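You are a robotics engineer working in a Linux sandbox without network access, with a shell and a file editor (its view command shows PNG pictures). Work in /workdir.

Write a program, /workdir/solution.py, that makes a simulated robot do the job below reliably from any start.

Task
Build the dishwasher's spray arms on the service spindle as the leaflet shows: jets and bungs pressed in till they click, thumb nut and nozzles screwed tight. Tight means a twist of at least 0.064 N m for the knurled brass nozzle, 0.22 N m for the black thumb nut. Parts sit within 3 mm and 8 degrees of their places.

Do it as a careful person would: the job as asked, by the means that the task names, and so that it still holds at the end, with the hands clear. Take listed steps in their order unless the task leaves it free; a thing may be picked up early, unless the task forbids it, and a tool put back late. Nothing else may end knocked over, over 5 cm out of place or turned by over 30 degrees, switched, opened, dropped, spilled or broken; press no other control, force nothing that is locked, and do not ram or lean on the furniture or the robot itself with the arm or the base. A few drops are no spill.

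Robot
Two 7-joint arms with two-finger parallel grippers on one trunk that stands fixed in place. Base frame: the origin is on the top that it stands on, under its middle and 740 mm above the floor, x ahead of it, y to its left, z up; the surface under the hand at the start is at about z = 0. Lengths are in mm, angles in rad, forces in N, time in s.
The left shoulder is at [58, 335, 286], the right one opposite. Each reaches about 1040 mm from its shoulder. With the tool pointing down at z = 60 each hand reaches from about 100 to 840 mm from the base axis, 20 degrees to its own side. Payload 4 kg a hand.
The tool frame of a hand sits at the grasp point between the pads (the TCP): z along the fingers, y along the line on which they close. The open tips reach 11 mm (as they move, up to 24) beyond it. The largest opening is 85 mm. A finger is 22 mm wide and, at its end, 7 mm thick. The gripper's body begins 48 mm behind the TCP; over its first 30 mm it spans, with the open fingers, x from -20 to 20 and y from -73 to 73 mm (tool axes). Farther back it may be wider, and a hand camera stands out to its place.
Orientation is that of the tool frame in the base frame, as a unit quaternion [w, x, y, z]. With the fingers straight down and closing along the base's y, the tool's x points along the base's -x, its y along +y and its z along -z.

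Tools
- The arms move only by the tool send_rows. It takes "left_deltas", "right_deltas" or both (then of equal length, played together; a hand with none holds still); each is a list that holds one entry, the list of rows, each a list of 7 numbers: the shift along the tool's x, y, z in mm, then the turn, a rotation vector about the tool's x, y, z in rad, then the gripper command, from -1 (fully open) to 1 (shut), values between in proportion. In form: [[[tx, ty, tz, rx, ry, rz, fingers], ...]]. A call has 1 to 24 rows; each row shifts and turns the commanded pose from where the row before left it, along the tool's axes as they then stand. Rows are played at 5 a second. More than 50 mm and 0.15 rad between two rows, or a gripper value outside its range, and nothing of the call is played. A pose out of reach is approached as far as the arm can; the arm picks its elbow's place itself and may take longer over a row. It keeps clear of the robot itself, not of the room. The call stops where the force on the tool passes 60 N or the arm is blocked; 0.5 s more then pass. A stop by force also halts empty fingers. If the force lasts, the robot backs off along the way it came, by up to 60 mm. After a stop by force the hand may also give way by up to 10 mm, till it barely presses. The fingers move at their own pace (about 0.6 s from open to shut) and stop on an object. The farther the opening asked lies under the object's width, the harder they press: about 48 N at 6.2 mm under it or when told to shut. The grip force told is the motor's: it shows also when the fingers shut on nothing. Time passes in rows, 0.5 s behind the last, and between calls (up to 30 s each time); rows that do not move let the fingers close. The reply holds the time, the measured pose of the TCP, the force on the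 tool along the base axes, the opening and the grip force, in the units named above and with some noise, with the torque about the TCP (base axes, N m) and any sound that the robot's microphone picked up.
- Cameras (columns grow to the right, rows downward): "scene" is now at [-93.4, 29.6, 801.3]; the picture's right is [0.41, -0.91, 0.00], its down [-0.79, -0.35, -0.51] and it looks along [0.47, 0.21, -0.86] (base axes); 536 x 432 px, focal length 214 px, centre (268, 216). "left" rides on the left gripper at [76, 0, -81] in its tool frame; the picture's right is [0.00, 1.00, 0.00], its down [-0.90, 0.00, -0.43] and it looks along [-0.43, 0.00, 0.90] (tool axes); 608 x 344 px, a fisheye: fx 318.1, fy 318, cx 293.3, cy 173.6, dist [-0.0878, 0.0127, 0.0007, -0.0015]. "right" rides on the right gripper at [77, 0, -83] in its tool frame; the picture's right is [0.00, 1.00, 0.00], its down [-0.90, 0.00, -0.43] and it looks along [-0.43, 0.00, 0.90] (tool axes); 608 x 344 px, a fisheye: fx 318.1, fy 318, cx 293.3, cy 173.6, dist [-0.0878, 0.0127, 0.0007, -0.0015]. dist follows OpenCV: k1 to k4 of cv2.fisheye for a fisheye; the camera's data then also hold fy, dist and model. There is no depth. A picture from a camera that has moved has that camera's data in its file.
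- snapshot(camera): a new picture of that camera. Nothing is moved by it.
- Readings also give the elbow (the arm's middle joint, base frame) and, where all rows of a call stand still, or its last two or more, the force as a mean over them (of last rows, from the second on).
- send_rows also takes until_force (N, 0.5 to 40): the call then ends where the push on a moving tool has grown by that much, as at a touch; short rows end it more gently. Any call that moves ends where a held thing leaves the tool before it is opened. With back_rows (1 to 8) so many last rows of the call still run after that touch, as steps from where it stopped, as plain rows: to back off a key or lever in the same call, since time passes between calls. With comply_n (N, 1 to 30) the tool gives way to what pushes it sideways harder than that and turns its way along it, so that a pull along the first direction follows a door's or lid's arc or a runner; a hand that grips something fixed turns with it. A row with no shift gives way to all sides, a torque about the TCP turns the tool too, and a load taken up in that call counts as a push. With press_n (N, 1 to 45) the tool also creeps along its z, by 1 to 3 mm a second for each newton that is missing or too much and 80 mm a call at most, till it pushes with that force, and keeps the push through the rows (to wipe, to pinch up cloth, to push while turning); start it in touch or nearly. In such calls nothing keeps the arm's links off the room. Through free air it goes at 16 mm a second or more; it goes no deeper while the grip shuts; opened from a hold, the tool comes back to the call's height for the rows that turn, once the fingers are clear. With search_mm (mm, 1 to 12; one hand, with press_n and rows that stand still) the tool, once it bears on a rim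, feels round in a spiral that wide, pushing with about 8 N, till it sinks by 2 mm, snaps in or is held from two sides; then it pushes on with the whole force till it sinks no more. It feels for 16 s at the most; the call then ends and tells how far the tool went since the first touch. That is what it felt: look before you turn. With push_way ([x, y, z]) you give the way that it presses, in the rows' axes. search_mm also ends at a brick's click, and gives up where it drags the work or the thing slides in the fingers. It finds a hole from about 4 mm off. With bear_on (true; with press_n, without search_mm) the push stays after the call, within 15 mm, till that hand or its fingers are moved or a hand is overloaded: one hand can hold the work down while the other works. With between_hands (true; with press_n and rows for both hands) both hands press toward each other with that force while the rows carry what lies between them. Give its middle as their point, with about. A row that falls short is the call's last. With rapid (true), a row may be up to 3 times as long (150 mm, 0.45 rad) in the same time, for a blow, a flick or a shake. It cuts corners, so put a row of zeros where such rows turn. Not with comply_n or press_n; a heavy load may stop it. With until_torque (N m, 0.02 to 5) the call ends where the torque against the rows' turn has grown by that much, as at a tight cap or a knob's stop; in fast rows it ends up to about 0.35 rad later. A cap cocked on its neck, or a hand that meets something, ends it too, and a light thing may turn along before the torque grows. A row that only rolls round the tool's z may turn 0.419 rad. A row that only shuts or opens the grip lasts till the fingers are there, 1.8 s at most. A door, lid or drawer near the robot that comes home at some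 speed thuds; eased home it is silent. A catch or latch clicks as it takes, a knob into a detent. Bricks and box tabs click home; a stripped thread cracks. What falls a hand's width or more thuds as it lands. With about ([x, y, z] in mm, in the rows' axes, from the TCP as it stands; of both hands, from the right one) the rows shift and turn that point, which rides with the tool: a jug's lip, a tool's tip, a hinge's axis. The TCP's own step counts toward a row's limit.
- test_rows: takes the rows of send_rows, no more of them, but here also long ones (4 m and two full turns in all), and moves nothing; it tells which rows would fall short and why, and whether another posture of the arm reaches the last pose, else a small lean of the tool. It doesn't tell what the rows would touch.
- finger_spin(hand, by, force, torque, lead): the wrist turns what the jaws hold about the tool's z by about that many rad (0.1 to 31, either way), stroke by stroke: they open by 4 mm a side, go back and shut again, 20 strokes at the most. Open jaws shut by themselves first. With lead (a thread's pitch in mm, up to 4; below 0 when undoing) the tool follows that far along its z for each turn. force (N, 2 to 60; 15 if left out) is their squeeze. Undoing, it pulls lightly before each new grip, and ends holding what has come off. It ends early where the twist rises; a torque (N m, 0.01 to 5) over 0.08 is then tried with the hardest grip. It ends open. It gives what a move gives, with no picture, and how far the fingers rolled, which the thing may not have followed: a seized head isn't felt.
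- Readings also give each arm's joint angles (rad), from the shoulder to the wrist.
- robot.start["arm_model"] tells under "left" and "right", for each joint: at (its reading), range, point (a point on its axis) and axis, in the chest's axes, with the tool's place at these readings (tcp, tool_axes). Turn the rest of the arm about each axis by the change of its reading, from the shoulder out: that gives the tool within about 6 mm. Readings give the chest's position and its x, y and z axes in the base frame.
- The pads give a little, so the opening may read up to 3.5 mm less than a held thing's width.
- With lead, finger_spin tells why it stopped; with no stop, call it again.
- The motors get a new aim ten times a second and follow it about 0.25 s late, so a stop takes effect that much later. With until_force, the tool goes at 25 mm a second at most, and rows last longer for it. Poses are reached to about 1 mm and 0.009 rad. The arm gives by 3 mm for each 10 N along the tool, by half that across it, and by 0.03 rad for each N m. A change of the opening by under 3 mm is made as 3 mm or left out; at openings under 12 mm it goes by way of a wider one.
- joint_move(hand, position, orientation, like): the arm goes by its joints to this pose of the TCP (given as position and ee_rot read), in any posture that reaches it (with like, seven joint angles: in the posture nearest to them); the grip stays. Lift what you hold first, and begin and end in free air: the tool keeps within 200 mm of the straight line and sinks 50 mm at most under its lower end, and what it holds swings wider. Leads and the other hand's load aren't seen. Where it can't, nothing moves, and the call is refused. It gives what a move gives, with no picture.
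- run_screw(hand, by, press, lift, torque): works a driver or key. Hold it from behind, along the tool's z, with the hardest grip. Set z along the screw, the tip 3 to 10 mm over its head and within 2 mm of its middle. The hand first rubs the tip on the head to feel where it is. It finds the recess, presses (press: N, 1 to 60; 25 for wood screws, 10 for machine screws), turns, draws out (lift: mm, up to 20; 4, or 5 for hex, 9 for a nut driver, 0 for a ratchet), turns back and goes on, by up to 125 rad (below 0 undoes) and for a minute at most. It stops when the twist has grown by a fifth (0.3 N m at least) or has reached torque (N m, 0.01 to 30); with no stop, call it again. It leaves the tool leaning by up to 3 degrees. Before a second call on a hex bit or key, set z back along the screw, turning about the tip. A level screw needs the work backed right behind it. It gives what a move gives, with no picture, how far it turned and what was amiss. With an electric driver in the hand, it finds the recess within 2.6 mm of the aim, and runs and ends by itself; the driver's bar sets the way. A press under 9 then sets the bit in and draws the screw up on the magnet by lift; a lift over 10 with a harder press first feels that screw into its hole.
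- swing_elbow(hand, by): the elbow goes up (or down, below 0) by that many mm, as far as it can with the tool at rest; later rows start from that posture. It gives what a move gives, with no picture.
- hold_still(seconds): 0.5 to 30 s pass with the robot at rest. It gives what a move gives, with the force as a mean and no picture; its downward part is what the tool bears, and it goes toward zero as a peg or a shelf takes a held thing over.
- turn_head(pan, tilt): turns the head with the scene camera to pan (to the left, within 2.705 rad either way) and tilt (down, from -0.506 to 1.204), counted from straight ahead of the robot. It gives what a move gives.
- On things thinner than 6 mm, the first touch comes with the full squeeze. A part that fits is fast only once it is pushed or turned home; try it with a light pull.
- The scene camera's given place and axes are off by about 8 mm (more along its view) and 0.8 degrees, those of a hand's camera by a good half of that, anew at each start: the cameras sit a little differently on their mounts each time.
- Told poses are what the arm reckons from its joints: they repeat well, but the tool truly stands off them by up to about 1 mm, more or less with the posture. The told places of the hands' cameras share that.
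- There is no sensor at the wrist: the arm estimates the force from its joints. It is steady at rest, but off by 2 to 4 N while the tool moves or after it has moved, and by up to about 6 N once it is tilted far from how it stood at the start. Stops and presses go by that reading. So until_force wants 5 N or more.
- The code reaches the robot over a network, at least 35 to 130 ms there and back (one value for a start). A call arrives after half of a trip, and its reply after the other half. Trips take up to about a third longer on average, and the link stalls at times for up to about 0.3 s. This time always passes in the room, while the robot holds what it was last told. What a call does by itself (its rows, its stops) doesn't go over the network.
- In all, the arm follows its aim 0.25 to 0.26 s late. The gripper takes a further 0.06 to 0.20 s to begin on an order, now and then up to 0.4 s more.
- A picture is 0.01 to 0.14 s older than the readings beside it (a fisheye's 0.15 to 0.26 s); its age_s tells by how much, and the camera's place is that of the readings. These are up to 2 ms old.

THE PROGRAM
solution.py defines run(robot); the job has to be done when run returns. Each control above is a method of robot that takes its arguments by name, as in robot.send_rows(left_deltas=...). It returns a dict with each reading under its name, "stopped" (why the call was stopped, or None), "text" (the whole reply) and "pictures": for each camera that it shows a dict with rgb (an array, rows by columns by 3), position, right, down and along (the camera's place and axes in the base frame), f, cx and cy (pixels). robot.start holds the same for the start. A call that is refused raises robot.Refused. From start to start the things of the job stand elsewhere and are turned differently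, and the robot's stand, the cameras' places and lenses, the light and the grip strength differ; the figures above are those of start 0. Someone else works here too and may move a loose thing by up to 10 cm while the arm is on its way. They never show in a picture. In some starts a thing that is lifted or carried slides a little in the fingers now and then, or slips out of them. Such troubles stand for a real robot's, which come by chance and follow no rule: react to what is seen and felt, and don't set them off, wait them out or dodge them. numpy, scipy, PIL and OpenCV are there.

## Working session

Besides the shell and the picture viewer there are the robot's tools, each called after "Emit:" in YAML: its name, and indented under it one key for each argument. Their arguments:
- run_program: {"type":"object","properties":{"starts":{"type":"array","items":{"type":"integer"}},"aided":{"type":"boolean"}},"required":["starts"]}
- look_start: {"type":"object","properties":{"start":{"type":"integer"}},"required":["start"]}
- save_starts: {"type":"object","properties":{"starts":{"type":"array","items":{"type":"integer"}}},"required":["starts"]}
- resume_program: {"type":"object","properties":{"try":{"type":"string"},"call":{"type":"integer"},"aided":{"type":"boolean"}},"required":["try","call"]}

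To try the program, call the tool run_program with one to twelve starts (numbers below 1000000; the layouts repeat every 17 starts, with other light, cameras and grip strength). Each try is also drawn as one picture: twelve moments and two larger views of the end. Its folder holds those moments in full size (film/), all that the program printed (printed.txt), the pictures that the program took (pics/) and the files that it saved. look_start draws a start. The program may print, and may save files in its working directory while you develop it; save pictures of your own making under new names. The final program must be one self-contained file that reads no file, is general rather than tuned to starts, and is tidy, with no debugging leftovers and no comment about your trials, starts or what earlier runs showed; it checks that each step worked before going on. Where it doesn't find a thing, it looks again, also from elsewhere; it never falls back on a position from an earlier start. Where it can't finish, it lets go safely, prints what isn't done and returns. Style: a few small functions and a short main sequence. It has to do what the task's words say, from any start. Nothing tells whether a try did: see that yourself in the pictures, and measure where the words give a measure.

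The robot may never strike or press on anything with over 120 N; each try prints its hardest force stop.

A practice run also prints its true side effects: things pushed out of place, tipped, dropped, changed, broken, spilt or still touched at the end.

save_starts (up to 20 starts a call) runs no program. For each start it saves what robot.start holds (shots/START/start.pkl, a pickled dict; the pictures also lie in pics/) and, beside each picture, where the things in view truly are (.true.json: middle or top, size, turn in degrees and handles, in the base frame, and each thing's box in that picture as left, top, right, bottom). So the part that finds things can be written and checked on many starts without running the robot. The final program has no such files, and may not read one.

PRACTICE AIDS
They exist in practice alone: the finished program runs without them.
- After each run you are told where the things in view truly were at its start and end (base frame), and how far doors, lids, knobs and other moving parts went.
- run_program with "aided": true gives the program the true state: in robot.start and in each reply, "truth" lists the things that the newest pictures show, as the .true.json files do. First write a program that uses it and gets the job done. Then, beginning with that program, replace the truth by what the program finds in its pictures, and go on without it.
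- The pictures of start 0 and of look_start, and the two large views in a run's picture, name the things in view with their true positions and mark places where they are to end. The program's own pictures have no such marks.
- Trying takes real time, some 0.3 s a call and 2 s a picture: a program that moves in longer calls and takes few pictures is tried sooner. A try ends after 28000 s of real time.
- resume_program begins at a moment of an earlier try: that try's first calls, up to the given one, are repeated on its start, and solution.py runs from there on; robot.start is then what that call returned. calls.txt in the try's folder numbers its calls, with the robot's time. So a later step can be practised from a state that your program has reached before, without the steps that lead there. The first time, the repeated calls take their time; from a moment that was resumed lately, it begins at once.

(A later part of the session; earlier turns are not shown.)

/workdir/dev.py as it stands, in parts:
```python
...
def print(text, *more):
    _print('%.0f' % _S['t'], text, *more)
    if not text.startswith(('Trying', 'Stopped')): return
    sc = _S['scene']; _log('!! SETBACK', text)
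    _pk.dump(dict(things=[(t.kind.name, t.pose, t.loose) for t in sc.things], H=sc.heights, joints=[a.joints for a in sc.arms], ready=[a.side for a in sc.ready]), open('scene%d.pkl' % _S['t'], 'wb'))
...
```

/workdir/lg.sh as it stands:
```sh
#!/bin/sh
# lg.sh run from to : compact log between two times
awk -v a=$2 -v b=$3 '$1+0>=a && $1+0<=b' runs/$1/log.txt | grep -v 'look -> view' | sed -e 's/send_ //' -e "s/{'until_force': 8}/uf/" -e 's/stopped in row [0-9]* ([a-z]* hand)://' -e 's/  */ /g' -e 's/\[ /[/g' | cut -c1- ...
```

Emit:
run_program:
  starts: [136,137,138,139,140,141,142,143]
  aided: false

```text
start 136: the program ran to its end; ended at 1584 s after 642 calls; force stops 0; side effects: none; picture: runs/045_start136/film.png
truly, at the start (base frame, mm): bearing ring middle [505.0, -30.0, 5.0], turned 156.0 degrees; grey wash arm middle [245.0, 311.0, 11.0], turned -92.0 degrees; spacer sleeve middle [319.0, 129.0, 15.0], turned 95.0 degrees; steel rinse arm middle [293.0, 27.0, 7.0], turned -21.0 degrees; blue jet middle [306.0, 262.0, 8.0], turned 116.0 degrees; blue jet middle [325.0, 358.0, 8.0], turned 77.0 degrees; blue jet middle [249.0, 657.0, 8.0], turned -9.0 degrees; blue jet middle [515.0, 487.0, 8.0], turned -127.0 degrees; blue jet middle [445.0, 602.0, 8.0], turned 141.0 degrees; blue jet middle [444.0, 381.0, 16.0], turned -174.0 degrees; red bung middle [473.0, 541.0, 11.0], turned -35.0 degrees; red bung middle [156.0, 381.0, 11.0], turned 125.0 degrees; knurled brass nozzle middle [304.0, 189.0, 10.0], turned 9.0 degrees; knurled brass nozzle middle [406.0, 280.0, 18.0], turned -176.0 degrees; black thumb nut middle [182.0, 153.0, 9.0], turned -86.0 degrees; short divider middle [335.0, -168.0, 36.0], turned 0.0 degrees
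truly, at the end (base frame, mm): grey wash arm middle [390.0, 320.0, 48.0], turned -90.0 degrees; steel rinse arm middle [390.0, 320.0, 96.0], turned 0.0 degrees; blue jet middle [390.0, 433.0, 63.0], turned 62.0 degrees; blue jet middle [390.0, 400.0, 63.0], turned 80.0 degrees; blue jet middle [390.0, 365.0, 63.0], turned 39.0 degrees; red bung middle [390.0, 466.0, 61.0], turned -34.0 degrees; red bung middle [389.0, 174.0, 61.0], turned 100.0 degrees; knurled brass nozzle middle [473.0, 320.0, 109.0], turned 82.0 degrees; knurled brass nozzle middle [307.0, 321.0, 109.0], turned -114.0 degrees; black thumb nut middle [390.0, 320.0, 112.0], turned 39.0 degrees; orange beaker middle [262.0, -675.0, 40.0], turned 0.0 degrees; orange beaker middle [262.0, -763.0, 40.0], turned 0.0 degrees; orange beaker middle [350.0, -675.0, 40.0], turned 0.0 degrees; orange beaker middle [350.0, -763.0, 40.0], turned 0.0 degrees; orange beaker middle [438.0, -675.0, 40.0], turned 0.0 degrees; orange beaker middle [438.0, -763.0, 40.0], turned 0.0 degrees
458 Trying again, as the jet slipped.
459 Trying again, as the left arm is held up.
566 Trying again, as the jet has slid in the fingers.
619 Trying again, as the jet has slid in the fingers.
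1426 Trying again, as the nozzle does not lie as it did.
1584 time 1584, cpu 63

start 137: the program ran to its end; ended at 1437 s after 600 calls; force stops 0; side effects: none; picture: runs/045_start137/film.png
truly, at the start (base frame, mm): bearing ring middle [395.0, -112.0, 5.0], turned -52.0 degrees; grey wash arm middle [210.0, 134.0, 11.0], turned -86.0 degrees; spacer sleeve middle [279.0, 108.0, 15.0], turned 171.0 degrees; steel rinse arm middle [311.0, -192.0, 7.0], turned 90.0 degrees; blue jet middle [302.0, 234.0, 8.0], turned 123.0 degrees; blue jet middle [273.0, 544.0, 8.0], turned 40.0 degrees; blue jet middle [418.0, 278.0, 16.0], turned -94.0 degrees; blue jet middle [295.0, 331.0, 8.0], turned -122.0 degrees; blue jet middle [441.0, 207.0, 16.0], turned 14.0 degrees; blue jet middle [425.0, 99.0, 16.0], turned 98.0 degrees; red bung middle [384.0, 547.0, 11.0], turned -129.0 degrees; red bung middle [190.0, 375.0, 11.0], turned 110.0 degrees; knurled brass nozzle middle [422.0, -26.0, 9.0], turned 105.0 degrees; knurled brass nozzle middle [386.0, -223.0, 10.0], turned 164.0 degrees; black thumb nut middle [317.0, -42.0, 9.0], turned 148.0 degrees; spray arm leaflet middle [632.0, 286.0, 133.0], turned -82.0 degrees
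truly, at the end (base frame, mm): grey wash arm middle [390.0, 170.0, 48.0], turned -90.0 degrees; spacer sleeve middle [390.0, 170.0, 74.0], turned 157.0 degrees; steel rinse arm middle [390.0, 170.0, 96.0], turned -180.0 degrees; blue jet middle [390.0, 215.0, 63.0], turned -171.0 degrees; blue jet middle [391.0, 283.0, 63.0], turned 39.0 degrees; blue jet middle [390.0, 250.0, 63.0], turned 5.0 degrees; blue jet middle [390.0, 90.0, 63.0], turned -130.0 degrees; red bung middle [389.0, 24.0, 61.0], turned 136.0 degrees; red bung middle [391.0, 316.0, 61.0], turned 81.0 degrees; knurled brass nozzle middle [307.0, 170.0, 109.0], turned 104.0 degrees; knurled brass nozzle middle [473.0, 170.0, 109.0], turned -8.0 degrees; black thumb nut middle [390.0, 170.0, 112.0], turned 166.0 degrees; orange beaker middle [262.0, -825.0, 40.0], turned 0.0 degrees; small blue beaker rack middle [312.0, -620.0, 57.0], turned -90.0 degrees; orange beaker middle [350.0, -825.0, 40.0], turned 0.0 degrees; orange beaker middle [262.0, -913.0, 40.0], turned 0.0 degrees
502 Trying again, as the jet slipped.
1054 Trying again, as the nozzle slipped.
1091 Trying again, as the nozzle slipped.
1437 time 1437, cpu 72

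start 138: the program ran to its end; ended at 1452 s after 560 calls; force stops 0; side effects: none; picture: runs/045_start138/film.png
truly, at the start (base frame, mm): bearing ring middle [512.0, -237.0, 5.0], turned 132.0 degrees; grey wash arm middle [198.0, 127.0, 11.0], turned -127.0 degrees; spacer sleeve middle [117.0, -223.0, 15.0], turned 91.0 degrees; steel rinse arm middle [329.0, -236.0, 7.0], turned 57.0 degrees; blue jet middle [405.0, 156.0, 16.0], turned 179.0 degrees; blue jet middle [350.0, 247.0, 8.0], turned -7.0 degrees; blue jet middle [489.0, 320.0, 8.0], turned -126.0 degrees; blue jet middle [283.0, 417.0, 8.0], turned 119.0 degrees; blue jet middle [422.0, 109.0, 16.0], turned 30.0 degrees; blue jet middle [520.0, 277.0, 8.0], turned 174.0 degrees; red bung middle [179.0, 382.0, 11.0], turned -91.0 degrees; red bung middle [200.0, 325.0, 11.0], turned -154.0 degrees; knurled brass nozzle middle [298.0, -80.0, 10.0], turned 161.0 degrees; knurled brass nozzle middle [522.0, 180.0, 10.0], turned 109.0 degrees; black thumb nut middle [238.0, -59.0, 9.0], turned -175.0 degrees; spray arm leaflet middle [656.0, 60.0, 133.0], turned -92.0 degrees
truly, at the end (base frame, mm): grey wash arm middle [390.0, 70.0, 48.0], turned 90.0 degrees; spacer sleeve middle [390.0, 70.0, 74.0], turned 99.0 degrees; steel rinse arm middle [390.0, 70.0, 96.0], turned 0.0 degrees; blue jet middle [390.0, 25.0, 63.0], turned -29.0 degrees; blue jet middle [390.0, -43.0, 63.0], turned -174.0 degrees; blue jet middle [390.0, -10.0, 63.0], turned -47.0 degrees; red bung middle [390.0, -76.0, 61.0], turned -93.0 degrees; knurled brass nozzle middle [307.0, 70.0, 109.0], turned 53.0 degrees; knurled brass nozzle middle [473.0, 69.0, 109.0], turned -112.0 degrees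; black thumb nut middle [390.0, 70.0, 112.0], turned -121.0 degrees; small blue beaker rack middle [312.0, -720.0, 57.0], turned -90.0 degrees; long divider middle [335.0, -522.0, 36.0], turned 0.0 degrees; orange beaker middle [262.0, -925.0, 40.0], turned 0.0 degrees; orange beaker middle [350.0, -925.0, 40.0], turned 0.0 degrees; short divider middle [335.0, -470.0, 36.0], turned 0.0 degrees; hold-down grid middle [475.0, -720.0, 14.0], turned -90.0 degrees
1452 time 1452, cpu 65

start 139: the program ran to its end; ended at 1556 s after 607 calls; force stops 0; side effects: none; picture: runs/045_start139/film.png
truly, at the start (base frame, mm): bearing ring middle [253.0, -77.0, 5.0], turned 86.0 degrees; grey wash arm middle [170.0, 116.0, 11.0], turned -60.0 degrees; spacer sleeve middle [361.0, -279.0, 15.0], turned -112.0 degrees; steel rinse arm middle [472.0, -316.0, 7.0], turned 97.0 degrees; blue jet middle [465.0, 385.0, 8.0], turned 125.0 degrees; blue jet middle [474.0, 303.0, 8.0], turned -59.0 degrees; blue jet middle [515.0, 150.0, 8.0], turned -138.0 degrees; blue jet middle [233.0, 303.0, 8.0], turned 123.0 degrees; blue jet middle [425.0, 14.0, 16.0], turned 69.0 degrees; blue jet middle [497.0, 197.0, 8.0], turned -4.0 degrees; red bung middle [157.0, 351.0, 11.0], turned -125.0 degrees; red bung middle [356.0, 425.0, 11.0], turned 132.0 degrees; knurled brass nozzle middle [242.0, -196.0, 10.0], turned 41.0 degrees; knurled brass nozzle middle [403.0, -173.0, 9.0], turned 178.0 degrees; black thumb nut middle [206.0, -290.0, 9.0], turned 156.0 degrees; spray arm leaflet middle [627.0, 181.0, 133.0], turned -89.0 degrees
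truly, at the end (base frame, mm): grey wash arm middle [390.0, 70.0, 48.0], turned -90.0 degrees; spacer sleeve middle [390.0, 70.0, 74.0], turned -51.0 degrees; steel rinse arm middle [390.0, 70.0, 96.0], turned 180.0 degrees; blue jet middle [390.0, -43.0, 63.0], turned -162.0 degrees; blue jet middle [390.0, 25.0, 63.0], turned -61.0 degrees; blue jet middle [390.0, -10.0, 63.0], turned -119.0 degrees; red bung middle [389.0, -76.0, 61.0], turned -145.0 degrees; knurled brass nozzle middle [473.0, 70.0, 109.0], turned -119.0 degrees; knurled brass nozzle middle [308.0, 71.0, 109.0], turned 51.0 degrees; black thumb nut middle [390.0, 70.0, 112.0], turned -145.0 degrees; small blue beaker rack middle [312.0, -720.0, 57.0], turned -90.0 degrees; long divider middle [335.0, -522.0, 36.0], turned 0.0 degrees; orange beaker middle [262.0, -925.0, 40.0], turned 0.0 degrees; orange beaker middle [350.0, -925.0, 40.0], turned 0.0 degrees; short divider middle [335.0, -470.0, 36.0], turned 0.0 degrees; hold-down grid middle [475.0, -720.0, 14.0], turned -90.0 degrees
220 Trying again, as the jet does not lie as it did.
428 Trying again, as the jet does not lie as it did.
516 Trying again, as the fingers missed the jet.
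670 Trying again, as the jet does not lie as it did.
1556 time 1556, cpu 82

start 140: the program ran to its end; ended at 1496 s after 584 calls; force stops 0; side effects: none; picture: runs/045_start140/film.png
truly, at the start (base frame, mm): bearing ring middle [135.0, 34.0, 5.0], turned 47.0 degrees; grey wash arm middle [150.0, 137.0, 11.0], turned 7.0 degrees; spacer sleeve middle [482.0, -356.0, 15.0], turned 115.0 degrees; steel rinse arm middle [221.0, -163.0, 7.0], turned -83.0 degrees; blue jet middle [362.0, 226.0, 16.0], turned 127.0 degrees; blue jet middle [371.0, 119.0, 16.0], turned 81.0 degrees; blue jet middle [308.0, 440.0, 8.0], turned -71.0 degrees; blue jet middle [239.0, 218.0, 8.0], turned -103.0 degrees; blue jet middle [164.0, 251.0, 8.0], turned -78.0 degrees; blue jet middle [264.0, 59.0, 8.0], turned 76.0 degrees; red bung middle [355.0, 382.0, 11.0], turned 147.0 degrees; red bung middle [225.0, 375.0, 10.0], turned -105.0 degrees; knurled brass nozzle middle [518.0, 158.0, 10.0], turned 178.0 degrees; knurled brass nozzle middle [313.0, -34.0, 10.0], turned -137.0 degrees; black thumb nut middle [156.0, -91.0, 9.0], turned 170.0 degrees; spray arm leaflet middle [653.0, 56.0, 133.0], turned -91.0 degrees
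truly, at the end (base frame, mm): grey wash arm middle [390.0, 70.0, 48.0], turned -90.0 degrees; spacer sleeve middle [390.0, 70.0, 74.0], turned -114.0 degrees; steel rinse arm middle [390.0, 70.0, 96.0], turned 180.0 degrees; blue jet middle [390.0, -10.0, 63.0], turned -24.0 degrees; blue jet middle [390.0, 25.0, 63.0], turned -97.0 degrees; blue jet middle [390.0, -43.0, 63.0], turned -50.0 degrees; blue jet middle [391.0, 183.0, 63.0], turned 69.0 degrees; red bung middle [391.0, 217.0, 62.0], turned 172.0 degrees; red bung middle [390.0, -76.0, 61.0], turned -52.0 degrees; knurled brass nozzle middle [473.0, 70.0, 109.0], turned -38.0 degrees; knurled brass nozzle middle [307.0, 71.0, 109.0], turned -153.0 degrees; black thumb nut middle [390.0, 70.0, 112.0], turned -136.0 degrees; small blue beaker rack middle [312.0, -720.0, 57.0], turned -90.0 degrees; long divider middle [335.0, -522.0, 36.0], turned 0.0 degrees; orange beaker middle [262.0, -925.0, 40.0], turned 0.0 degrees; orange beaker middle [350.0, -925.0, 40.0], turned 0.0 degrees
1110 Trying again, as the nozzle slipped.
1496 time 1496, cpu 69

start 141: the program ran to its end; ended at 1563 s after 604 calls; force stops 0; side effects: none; picture: runs/045_start141/film.png
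truly, at the start (base frame, mm): bearing ring middle [199.0, -173.0, 5.0], turned -158.0 degrees; grey wash arm middle [148.0, 63.0, 11.0], turned 96.0 degrees; spacer sleeve middle [236.0, 67.0, 15.0], turned -51.0 degrees; steel rinse arm middle [382.0, -291.0, 7.0], turned 108.0 degrees; blue jet middle [510.0, 277.0, 8.0], turned -61.0 degrees; blue jet middle [323.0, 154.0, 8.0], turned -101.0 degrees; blue jet middle [300.0, -38.0, 8.0], turned -48.0 degrees; blue jet middle [172.0, 271.0, 8.0], turned 151.0 degrees; blue jet middle [259.0, 249.0, 8.0], turned 93.0 degrees; blue jet middle [326.0, 222.0, 8.0], turned 50.0 degrees; red bung middle [493.0, 342.0, 11.0], turned -35.0 degrees; red bung middle [253.0, 422.0, 11.0], turned 88.0 degrees; knurled brass nozzle middle [484.0, -214.0, 10.0], turned -146.0 degrees; knurled brass nozzle middle [332.0, -134.0, 10.0], turned -52.0 degrees; black thumb nut middle [205.0, -256.0, 9.0], turned -137.0 degrees; short divider middle [335.0, -418.0, 36.0], turned 0.0 degrees
truly, at the end (base frame, mm): grey wash arm middle [390.0, 70.0, 48.0], turned 90.0 degrees; spacer sleeve middle [390.0, 71.0, 74.0], turned -12.0 degrees; steel rinse arm middle [390.0, 70.0, 96.0], turned 0.0 degrees; blue jet middle [390.0, 183.0, 63.0], turned 32.0 degrees; blue jet middle [390.0, 25.0, 63.0], turned -40.0 degrees; blue jet middle [390.0, -43.0, 63.0], turned -28.0 degrees; blue jet middle [390.0, -10.0, 63.0], turned -40.0 degrees; red bung middle [390.0, 216.0, 61.0], turned -52.0 degrees; red bung middle [390.0, -76.0, 61.0], turned -54.0 degrees; knurled brass nozzle middle [307.0, 70.0, 109.0], turned 61.0 degrees; knurled brass nozzle middle [473.0, 70.0, 109.0], turned -118.0 degrees; black thumb nut middle [390.0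, 70.0, 112.0], turned -99.0 degrees; small blue beaker rack middle [312.0, -720.0, 57.0], turned -90.0 degrees; long divider middle [335.0, -522.0, 36.0], turned 0.0 degrees; orange beaker middle [262.0, -925.0, 40.0], turned 0.0 degrees; orange beaker middle [350.0, -925.0, 40.0], turned 0.0 degrees
158 Trying again, as the wash arm does not lie as it did.
689 Trying again, as the jet does not stand in its hole.
1562 time 1562, cpu 69

start 142: the program ran to its end; ended at 1459 s after 591 calls; force stops 0; side effects: none; picture: runs/045_start142/film.png
truly, at the start (base frame, mm): bearing ring middle [198.0, 680.0, 5.0], turned -49.0 degrees; grey wash arm middle [102.0, 517.0, 11.0], turned 159.0 degrees; spacer sleeve middle [473.0, 692.0, 15.0], turned -57.0 degrees; steel rinse arm middle [300.0, 311.0, 7.0], turned -92.0 degrees; blue jet middle [145.0, 900.0, 8.0], turned -29.0 degrees; blue jet middle [413.0, 685.0, 16.0], turned -60.0 degrees; blue jet middle [366.0, 554.0, 16.0], turned 152.0 degrees; blue jet middle [313.0, 573.0, 16.0], turned 49.0 degrees; blue jet middle [431.0, 863.0, 8.0], turned -128.0 degrees; blue jet middle [258.0, 651.0, 8.0], turned 65.0 degrees; red bung middle [166.0, 854.0, 11.0], turned 66.0 degrees; red bung middle [169.0, 774.0, 11.0], turned -9.0 degrees; knurled brass nozzle middle [381.0, 621.0, 18.0], turned 2.0 degrees; knurled brass nozzle middle [372.0, 714.0, 18.0], turned 94.0 degrees; black thumb nut middle [472.0, 333.0, 9.0], turned 10.0 degrees; long divider middle [285.0, 28.0, 36.0], turned 0.0 degrees
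truly, at the end (base frame, mm): grey wash arm middle [340.0, 620.0, 48.0], turned 90.0 degrees; spacer sleeve middle [340.0, 620.0, 74.0], turned -56.0 degrees; steel rinse arm middle [340.0, 620.0, 96.0], turned 0.0 degrees; blue jet middle [340.0, 700.0, 63.0], turned 139.0 degrees; blue jet middle [340.0, 575.0, 63.0], turned -30.0 degrees; blue jet middle [340.0, 507.0, 63.0], turned 24.0 degrees; blue jet middle [340.0, 665.0, 63.0], turned 152.0 degrees; blue jet middle [340.0, 733.0, 63.0], turned 121.0 degrees; blue jet middle [340.0, 540.0, 63.0], turned -50.0 degrees; red bung middle [340.0, 474.0, 61.0], turned 57.0 degrees; red bung middle [340.0, 767.0, 61.0], turned 6.0 degrees; knurled brass nozzle middle [257.0, 620.0, 109.0], turned 138.0 degrees; knurled brass nozzle middle [423.0, 620.0, 109.0], turned 157.0 degrees; black thumb nut middle [340.0, 620.0, 112.0], turned 119.0 degrees; orange beaker middle [212.0, -463.0, 40.0], turned 0.0 degrees; orange beaker middle [300.0, -463.0, 40.0], turned 0.0 degrees
405 Trying again, as the jet does not lie as it did.
1104 Trying again, as the nozzle does not lie as it did.
1459 time 1459, cpu 62

start 143: the program ran to its end; ended at 1691 s after 674 calls; force stops 0; side effects: none; picture: runs/045_start143/film.png
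truly, at the start (base frame, mm): bearing ring middle [194.0, -336.0, 5.0], turned -109.0 degrees; grey wash arm middle [197.0, 0.0, 11.0], turned -84.0 degrees; spacer sleeve middle [290.0, -277.0, 15.0], turned 153.0 degrees; steel rinse arm middle [495.0, -336.0, 7.0], turned 30.0 degrees; blue jet middle [185.0, 249.0, 8.0], turned -117.0 degrees; blue jet middle [133.0, 264.0, 8.0], turned 96.0 degrees; blue jet middle [447.0, 365.0, 8.0], turned -74.0 degrees; blue jet middle [349.0, -16.0, 16.0], turned 28.0 degrees; blue jet middle [305.0, 49.0, 16.0], turned 143.0 degrees; blue jet middle [459.0, 54.0, 8.0], turned 15.0 degrees; red bung middle [78.0, 128.0, 11.0], turned 38.0 degrees; red bung middle [524.0, 277.0, 11.0], turned 164.0 degrees; knurled brass nozzle middle [99.0, -164.0, 10.0], turned 36.0 degrees; knurled brass nozzle middle [348.0, 50.0, 18.0], turned -7.0 degrees; black thumb nut middle [217.0, -235.0, 9.0], turned 73.0 degrees; spray arm leaflet middle [612.0, 9.0, 133.0], turned -90.0 degrees
truly, at the end (base frame, mm): grey wash arm middle [340.0, 20.0, 48.0], turned -90.0 degrees; steel rinse arm middle [340.0, 20.0, 96.0], turned 0.0 degrees; blue jet middle [340.0, -93.0, 63.0], turned -68.0 degrees; blue jet middle [340.0, -60.0, 63.0], turned -42.0 degrees; blue jet middle [340.0, -25.0, 63.0], turned -30.0 degrees; red bung middle [340.0, 166.0, 61.0], turned -29.0 degrees; red bung middle [340.0, -126.0, 61.0], turned 59.0 degrees; knurled brass nozzle middle [257.0, 20.0, 109.0], turned 23.0 degrees; black thumb nut middle [340.0, 20.0, 112.0], turned 168.0 degrees; small blue beaker rack middle [262.0, -770.0, 57.0], turned -90.0 degrees; long divider middle [285.0, -572.0, 36.0], turned 0.0 degrees; short divider middle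 [285.0, -520.0, 36.0], turned 0.0 degrees; short divider middle [285.0, -468.0, 36.0], turned 0.0 degrees; hold-down grid middle [425.0, -770.0, 14.0], turned -90.0 degrees; red locking cap middle [435.0, -590.0, 10.0], turned 0.0 degrees; orange beaker middle [212.0, -975.0, 40.0], turned 0.0 degrees
120 Trying again, as the jet does not lie as it did.
321 Trying again, as the wash arm slipped.
342 Trying again, as the wash arm does not lie as it did.
426 Trying again, as the wash arm does not lie as it did.
553 Trying again, as the jet does not lie as it did.
1323 Trying again, as the nozzle does not lie as it did.
1359 Trying again, as the nozzle does not lie as it did.
1690 time 1690, cpu 99
```

```bash
cd /workdir; for s in 136 137 138 139 140 141 142 143; do f=runs/045_start$s/log.txt; echo "$s clicks $(grep -cE 'heard:.*(snap|click)' $f) thuds $(grep -c thud $f) tight $(grep -c 'finge.*twist' $f) other: $(grep -o 'heard:[^|]*' $f | sort | uniq -c | tr '\n' ';' | cut -c1-200)"; done; grep 'finge ' runs/045_start136/log.txt | cut -c1-330; ls runs/045_start136 runs/045_start136/film; ./lg.sh 045_start136 450 470 230
```

```text
136 clicks 8 thuds 1 tight 5 other:       8 heard: snap;      1 heard: thud;
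137 clicks 8 thuds 0 tight 5 other:       8 heard: snap;
138 clicks 8 thuds 0 tight 6 other:       7 heard: snap;      1 heard: snap ;
139 clicks 8 thuds 0 tight 6 other:       8 heard: snap;
140 clicks 8 thuds 0 tight 6 other:       8 heard: snap;
141 clicks 8 thuds 0 tight 6 other:       8 heard: snap;
142 clicks 8 thuds 0 tight 6 other:       8 heard: snap;
143 clicks 8 thuds 0 tight 5 other:       8 heard: snap;
 1116.5    #561 finge l {'by': 25, 'force': 15, 'lead': 1.5, 'torque': 0.4} [390.4 319.9 135.6] F [ 0.2  2.2 -1.8] w 50.4 g0 fingers rolled: 17.453 | strokes: 6
 1177.1    #562 finge l {'by': 25, 'force': 15, 'lead': 1.5, 'torque': 0.4} [391.4 320.1 133.1] F [-0.3  1.6 -0.8] w 50.4 g0 fingers rolled: 12.566 | strokes: 5
 1230.3    #563 finge l {'by': 25, 'force': 15, 'lead': 1.5, 'torque': 0.4} [390.6 320.5 131.9] F [ 1.3  1.9 -0.2] w 49.6 g0 fingers rolled: 7.505 | strokes: 5 | stopped: the twist at the wrist rose to the torque asked for
 1242.3    #564 finge l {'by': 25, 'force': 15, 'lead': 1.5, 'torque': 0.4} [390.7 320.8 131.7] F [1.5 0.4 0.3] w 48.8 g0 fingers rolled: 0.017 | strokes: 2 | stopped: the twist at the wrist rose to the torque asked for
 1367.0    #596 finge l {'by': 25, 'force': 15, 'lead': 1, 'torque': 0.15} [473.3 320.3 129.9] F [-0.1  2.   1.6] w 28.4 g0 fingers rolled: 13.788 | strokes: 5
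 1404.5    #597 finge l {'by': 25, 'force': 15, 'lead': 1, 'torque': 0.15} [473.7 320.2 129.5] F [ 0.5  2.6 -1.9] w 28.0 g0 fingers rolled: 4.712 | strokes: 4 | stopped: the twist at the wrist rose to the torque asked for
 1416.0    #598 finge l {'by': 25, 'force': 15, 'lead': 1, 'torque': 0.15} [473.8 320.6 129.4] F [ 1.2  1.5 -1.8] w 27.2 g0 fingers rolled: 0.035 | strokes: 2 | stopped: the twist at the wrist rose to the torque asked for
 1554.1    #637 finge l {'by': 25, 'force': 15, 'lead': 1, 'torque': 0.15} [307.3 320.4 129.7] F [ 0.7  1.8 -1.7] w 28.4 g0 fingers rolled: 17.628 | strokes: 6
 1576.8    #638 finge l {'by': 25, 'force': 15, 'lead': 1, 'torque': 0.15} [308.  320.4 129.4] F [1.8 0.6 0. ] w 28.4 g0 fingers rolled: 1.239 | strokes: 3 | stopped: the twist at the wrist rose to the torque asked for
runs/045_start136:
calls.txt
film
film.png
log.txt
pics
printed.txt
scene1426.pkl
scene458.pkl
scene459.pkl
scene566.pkl
scene619.pkl
solution.py
views.pkl

runs/045_start136/film:
00_0s.png
01_44s.png
02_91s.png
03_153s.png
04_224s.png
05_363s.png
06_501s.png
07_763s.png
08_900s.png
09_1117s.png
10_1405s.png
11_1584s.png
 450.3 #227 l [457.8 593.4 28.9] F [0.8 2.8 0.3] w 16.0 g17 
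 451.5 #228 l [457.8 593.5 40.9] F [0. 1.7 -0.2] w 16.0 g17 
 452.4 #229 l [457.7 593.1 77.9] F [0.5 2.2 -0.3] w 16.0 g18 
 452.4 insert ('jet', 0, -80, array([393.9, 220.1, 79.4]))
 455.7 #230 joint l [468.1 485.4 120. ] F [1. 3.7 0.2] w 16.0 g17 
 458.4 #231 joint l [457.6 388.7 180.2] F [0.9 2. -1.5] w 12.0 g0 heard: thud
 458.4 !! SETBACK Trying again, as the jet slipped.
 458.4 seek ('jet', array([440.8, 397.7, 163.6]))
 459.1 #232 joint l [457.6 388.5 180. ] F [1. 1.9 -1.5] w 12.0 g0 stopped (left hand): the held thing left the tool; the commanded pose is now the measured one
 459.1 !! SETBACK Trying again, as the left arm is held up.
 459.1 seek ('jet', array([440.8, 397.7, 163.6]))
 461.8 #233 joint l [453.3 439.5 211.5] F [0.1 3.1 -0.1] w 12.0 g0 
 463.2 #234 l [453.3 439.6 211.5] F [0.1 3. -0.1] w 85.2 g0 
```

```bash
cd /workdir && ./lg.sh 045_start141 655 745 200
```

```text
 656.4 #311 r {'press_n': 12, 'search_mm': 7} [410.4 -56.5 81.1] F [0.5 6.7 7. ] w 16.0 g52 the right tool went since the first touch: [6.0, -1.5, 0.0]
 657.7 #312 r uf [410.6 -57.8 81.2] F [-0.5 3.9 -0.3] w 16.0 g52 FORCE
 658.7 #313 r [409.9 -57.9 81.4] F [-0.1 3.7 -0.5] w 30.4 g0 
 659.9 #314 r [409.7 -57.9 93.1] F [-0.7 2.4 -1.3] w 30.4 g0 
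 661.1 #315 r [409.6 -58.1 161.6] F [0.1 1.7 0.5] w 30.4 g0 
 661.1 press_home ('jet', 0, -113)
 663.3 #316 joint r [367. -51.7 124.2] F [-0.3 0.1 -0.5] w 30.4 g0 
 665.1 #317 joint r [389.1 -42.7 178.9] F [-0.5 1.5 -1.2] w 30.4 g0 
 666.3 #318 r [389.3 -42. 108.7] F [-0.8 0.5 -0.1] w 0.0 g38 
 667.7 #319 r uf [389.6 -41.9 104.9] F [-0.2 0.3 -0.3] w 0.0 g38 FORCE
 668.9 #320 r uf [389.3 -42.4 104.9] F [-0.4 -0.2 -0.5] w 0.0 g37 FORCE
 668.9 clear_seat ('jet', 0, -113)
 670.1 #321 r [389.1 -42.5 116.8] F [-1. 0.1 -1.7] w 0.0 g38 
 671.3 #322 r [389.3 -41.8 179.4] F [-0.6 2.5 -0.6] w 0.0 g38 
 677.8 #323 joint r [388.9 -43. 177.3] F [-0.4 0.2 -1.6] w 0.0 g37 
 679.0 #324 r [389.3 -42.2 112.7] F [0.5 1.3 -0.5] w 52.0 g0 
 681.0 #325 r uf [389.2 -42.5 86.2] F [-1.8 1.6 0.3] w 52.0 g0 
 682.1 #326 r [389.2 -42.5 86. ] F [-1.1 1.4 -0.5] w 30.1 g0 
 683.4 #327 r [389.1 -42.5 86.1] F [-0.3 1.7 -0.3] w 26.8 g0 
 684.7 #328 r [389.1 -42.5 86. ] F [-0.3 1.7 -0.3] w 23.9 g0 
 686.1 #329 r [389.1 -42.5 86. ] F [-0.3 1.7 -0.3] w 20.9 g0 
 687.4 #330 r [389. -42.5 85.9] F [-0.3 1.7 -0.2] w 16.7 g0 
 688.7 #331 r [389. -42.5 85.9] F [-0.2 1.7 -0.3] w 15.7 g18 
 688.7 !! SETBACK Trying again, as the jet does not stand in its hole.
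 689.9 #332 r [388.8 -42.6 98. ] F [0.1 0.6 -1.4] w 15.7 g18 
 691.4 #333 r [389.4 -41.8 179.9] F [-0.1 0. -1.5] w 15.7 g18 
 691.4 put_down [270. -19.5 33.7]
 692.8 #334 joint r [361.7 -30.5 129.4] F [0. 0.9 -0.4] w 15.7 g18 
 694.2 #335 joint r [332.2 -22.2 119.7] F [1.1 0.1 0. ] w 15.7 g18 
 695.4 #336 joint r [301.1 -18.8 99.8] F [0.5 2. -0.5] w 15.7 g18 
 696.7 #337 joint r [269.9 -19.5 78.6] F [-0.1 0.6 0.8] w 15.7 g18 
 698.5 #338 r [270. -18.2 52.1] F [0.2 1.2 1.4] w 15.7 g18 
 700.1 #339 r uf [270.1 -19.4 32.3] F [1. 0.9 0.6] w 15.7 g18 
 701.1 #340 r [270. -19.6 32.2] F [1. 1.3 0.7] w 30.1 g0 
 702.1 #341 r [270.2 -19.9 44.4] F [-0.1 0.3 -0.4] w 30.1 g0 
 704.1 #342 r [270.2 -18.7 179.4] F [-1.3 0.6 -0.4] w 30.1 g0 
 704.1 seek ('jet', array([270. , -19.5, 11.7]))
 706.2 #343 joint r [250.2 21.1 199.6] F [-0.1 2. -1.9] w 30.1 g0 
 707.4 #344 r [250.1 21.1 199.6] F [-0.4 2.2 -1.7] w 85.1 g0 
 713.4 #346 joint r [313.1 -23.1 187.9] F [-0.6 1.4 1.8] w 85.1 g0 
 714.2 #347 r [313. -23.1 188. ] F [-0.5 1.5 1.8] w 85.1 g0 
 720.6 #349 joint r [181.2 105.2 199.8] F [0. 1. -1.4] w 85.1 g0 
 721.4 #350 r [181.4 105. 199.6] F [0. 1. -1.4] w 85.1 g0 
 727.6 #352 joint r [252.6 76.8 188. ] F [-1.9 0. 0.2] w 85.1 g0 
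 728.4 #353 r [252.6 76.8 188.1] F [-1.9 0. 0.2] w 85.1 g0 
 728.4 seek -> jet [273.2 -24.1 11.7] tilt 180 hd 16.7 score 0.81 (0.8s)
 728.4 fit_part ('jet', 0, -113)
 728.4 plan_building -> None (0.0s)
 728.4 plan_moving -> jet [273.2 -24.1 11.7] tilt 180 hd 16.7 by right tilt 45/45 grip 0.0 cost 0.3/3.7 spare 14/14 to [270. -4.8 26.2] (3.1s)
 728.4 take [271.1 -6. 26.3]
 736.4 #355 joint r [271. -6. 172.8] F [-0.1 0.4 1.7] w 85.1 g0 
 738.2 #356 r [271.3 -7.1 70.9] F [0.7 -0.7 0.2] w 29.5 g0 
 738.2 close_look -> jet [274.3 -24.9 11.7] tilt 180 hd 126.9 moved [1.1 -0.8 -0. ] (0.2s)
 739.8 #358 r [271.7 -6.3 55.4] F [0.9 -0.6 1.6] w 29.5 g0 
 742.2 #359 r uf [273.3 -6.9 26.3] F [-0.7 -0.8 1.6] w 29.5 g0 
 743.7 #360 r [272.8 -6.7 26.4] F [-0.3 -0.9 2. ] w 15.7 g19 
 745.0 #361 r [272.7 -7.2 38.7] F [1.3 0.2 1.1] w 15.7 g19 
```

```bash
cd /workdir && ./lg.sh 045_start141 612 659 220; cat mont.py; python3 -c "
from PIL import Image
print(Image.open('runs/045_start136/film.png').size)"
```

```text
 612.5 #293 joint r [446.2 -366.6 333.9] F [0.6 0.1 0.2] w 37.3 g0 
 615.8 #294 joint r [269.6 -35.5 178. ] F [0.2 0.2 -0.3] w 37.3 g0 
 617.4 #295 r [270.3 -35.7 71.5] F [0. 0.7 0.8] w 30.1 g0 
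 617.4 close_look -> jet [272.3 -50.6 8. ] tilt 90 hd -89.7 moved [2.3 -1.1 -0. ] (0.1s)
 618.7 #297 r [272.3 -36.3 57.7] F [0.1 0.8 0.4] w 30.1 g0 
 620.9 #298 r uf [272.3 -36.3 28.3] F [-0.4 1.1 2. ] w 30.1 g0 
 622.2 #299 r [272.3 -36.2 28.4] F [-0.4 1.1 2.1] w 16.0 g18 
 623.2 #300 r [272.4 -36. 40.7] F [-0.4 1. 0. ] w 16.0 g19 
 624.2 #301 r [272.1 -36. 67.7] F [0.3 2.5 -0.7] w 16.0 g19 
 624.2 insert ('jet', 0, -113, array([404.1, -55. , 77.7]))
 626.6 #302 joint r [278.2 -58.5 89.4] F [1.6 0.6 0.6] w 16.0 g19 
 629.1 #303 joint r [288.5 -55. 109.9] F [0.9 0.7 0.3] w 16.0 g19 
 630.9 #304 joint r [327.4 -43.9 169.7] F [0.3 2.1 -0.1] w 16.0 g19 
 633.7 #305 joint r [404.1 -55.2 111.4] F [-1.4 2.6 1.5] w 16.0 g19 
 634.5 #306 r [403.7 -54.8 95.3] F [0.1 2.2 1.8] w 16.0 g19 
 636.0 #308 r [403.4 -55. 95. ] F [0.3 2.3 1.2] w 16.0 g52 
 637.9 #309 r uf [404. -54.9 81. ] F [-0.8 2.5 -0.2] w 16.0 g52 FORCE
 639.2 #310 r uf [403.9 -54.9 81.1] F [-0.5 2. -0.6] w 16.0 g52 FORCE
 656.4 #311 r {'press_n': 12, 'search_mm': 7} [410.4 -56.5 81.1] F [0.5 6.7 7. ] w 16.0 g52 the right tool went since the first touch: [6.0, -1.5, 0.0]
 657.7 #312 r uf [410.6 -57.8 81.2] F [-0.5 3.9 -0.3] w 16.0 g52 FORCE
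 658.7 #313 r [409.9 -57.9 81.4] F [-0.1 3.7 -0.5] w 30.4 g0 
import sys,cv2,pickle,numpy as np
def load(f):
    if f.endswith('.pkl'): return pickle.load(open(f,'rb'))['pic']['rgb'][:,:,::-1].copy()
    return cv2.imread(f)
out,cols,scale,rot=sys.argv[1],int(sys.argv[2]),float(sys.argv[3]),int(sys.argv[4])
ims=[]
for f in sys.argv[5:]:
    im=load(f)
    if rot: im=im[::-1,::-1].copy()
    im=cv2.resize(im,None,fx=scale,fy=scale,interpolation=cv2.INTER_CUBIC if scale>1 else cv2.INTER_AREA)
    cv2.putText(im,f.split('/')[-1][:-4],(3,14),0,.5,(0,255,255),1)
    ims.append(im)
h=max(i.shape[0] for i in ims); w=max(i.shape[1] for i in ims)
ims=[cv2.copyMakeBorder(i,0,h-i.shape[0],0,w-i.shape[1],0) for i in ims]
while len(ims)%cols: ims.append(ims[0]*0)
cv2.imwrite(out,np.vstack([np.hstack(ims[i:i+cols]) for i in range(0,len(ims),cols)]))
(1280, 1000)
```

```bash
cd /workdir && cat > tmp/ends.py <<'E'
import sys,cv2,numpy as np
run,out=sys.argv[1],sys.argv[2]
ims=[]
for s in sys.argv[3:]:
    im=cv2.imread(f'/workdir/runs/{run}_start{s}/film.png'); h=im.shape[0]
    im=im[h-460:].copy(); cv2.putText(im,s,(5,450),0,1,(0,255,255),2); ims.append(im)
cv2.imwrite(out,np.vstack(ims))
E
python3 tmp/ends.py 045 tmp/e1.png 136 138 139 143
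```

```text
(no output)
```

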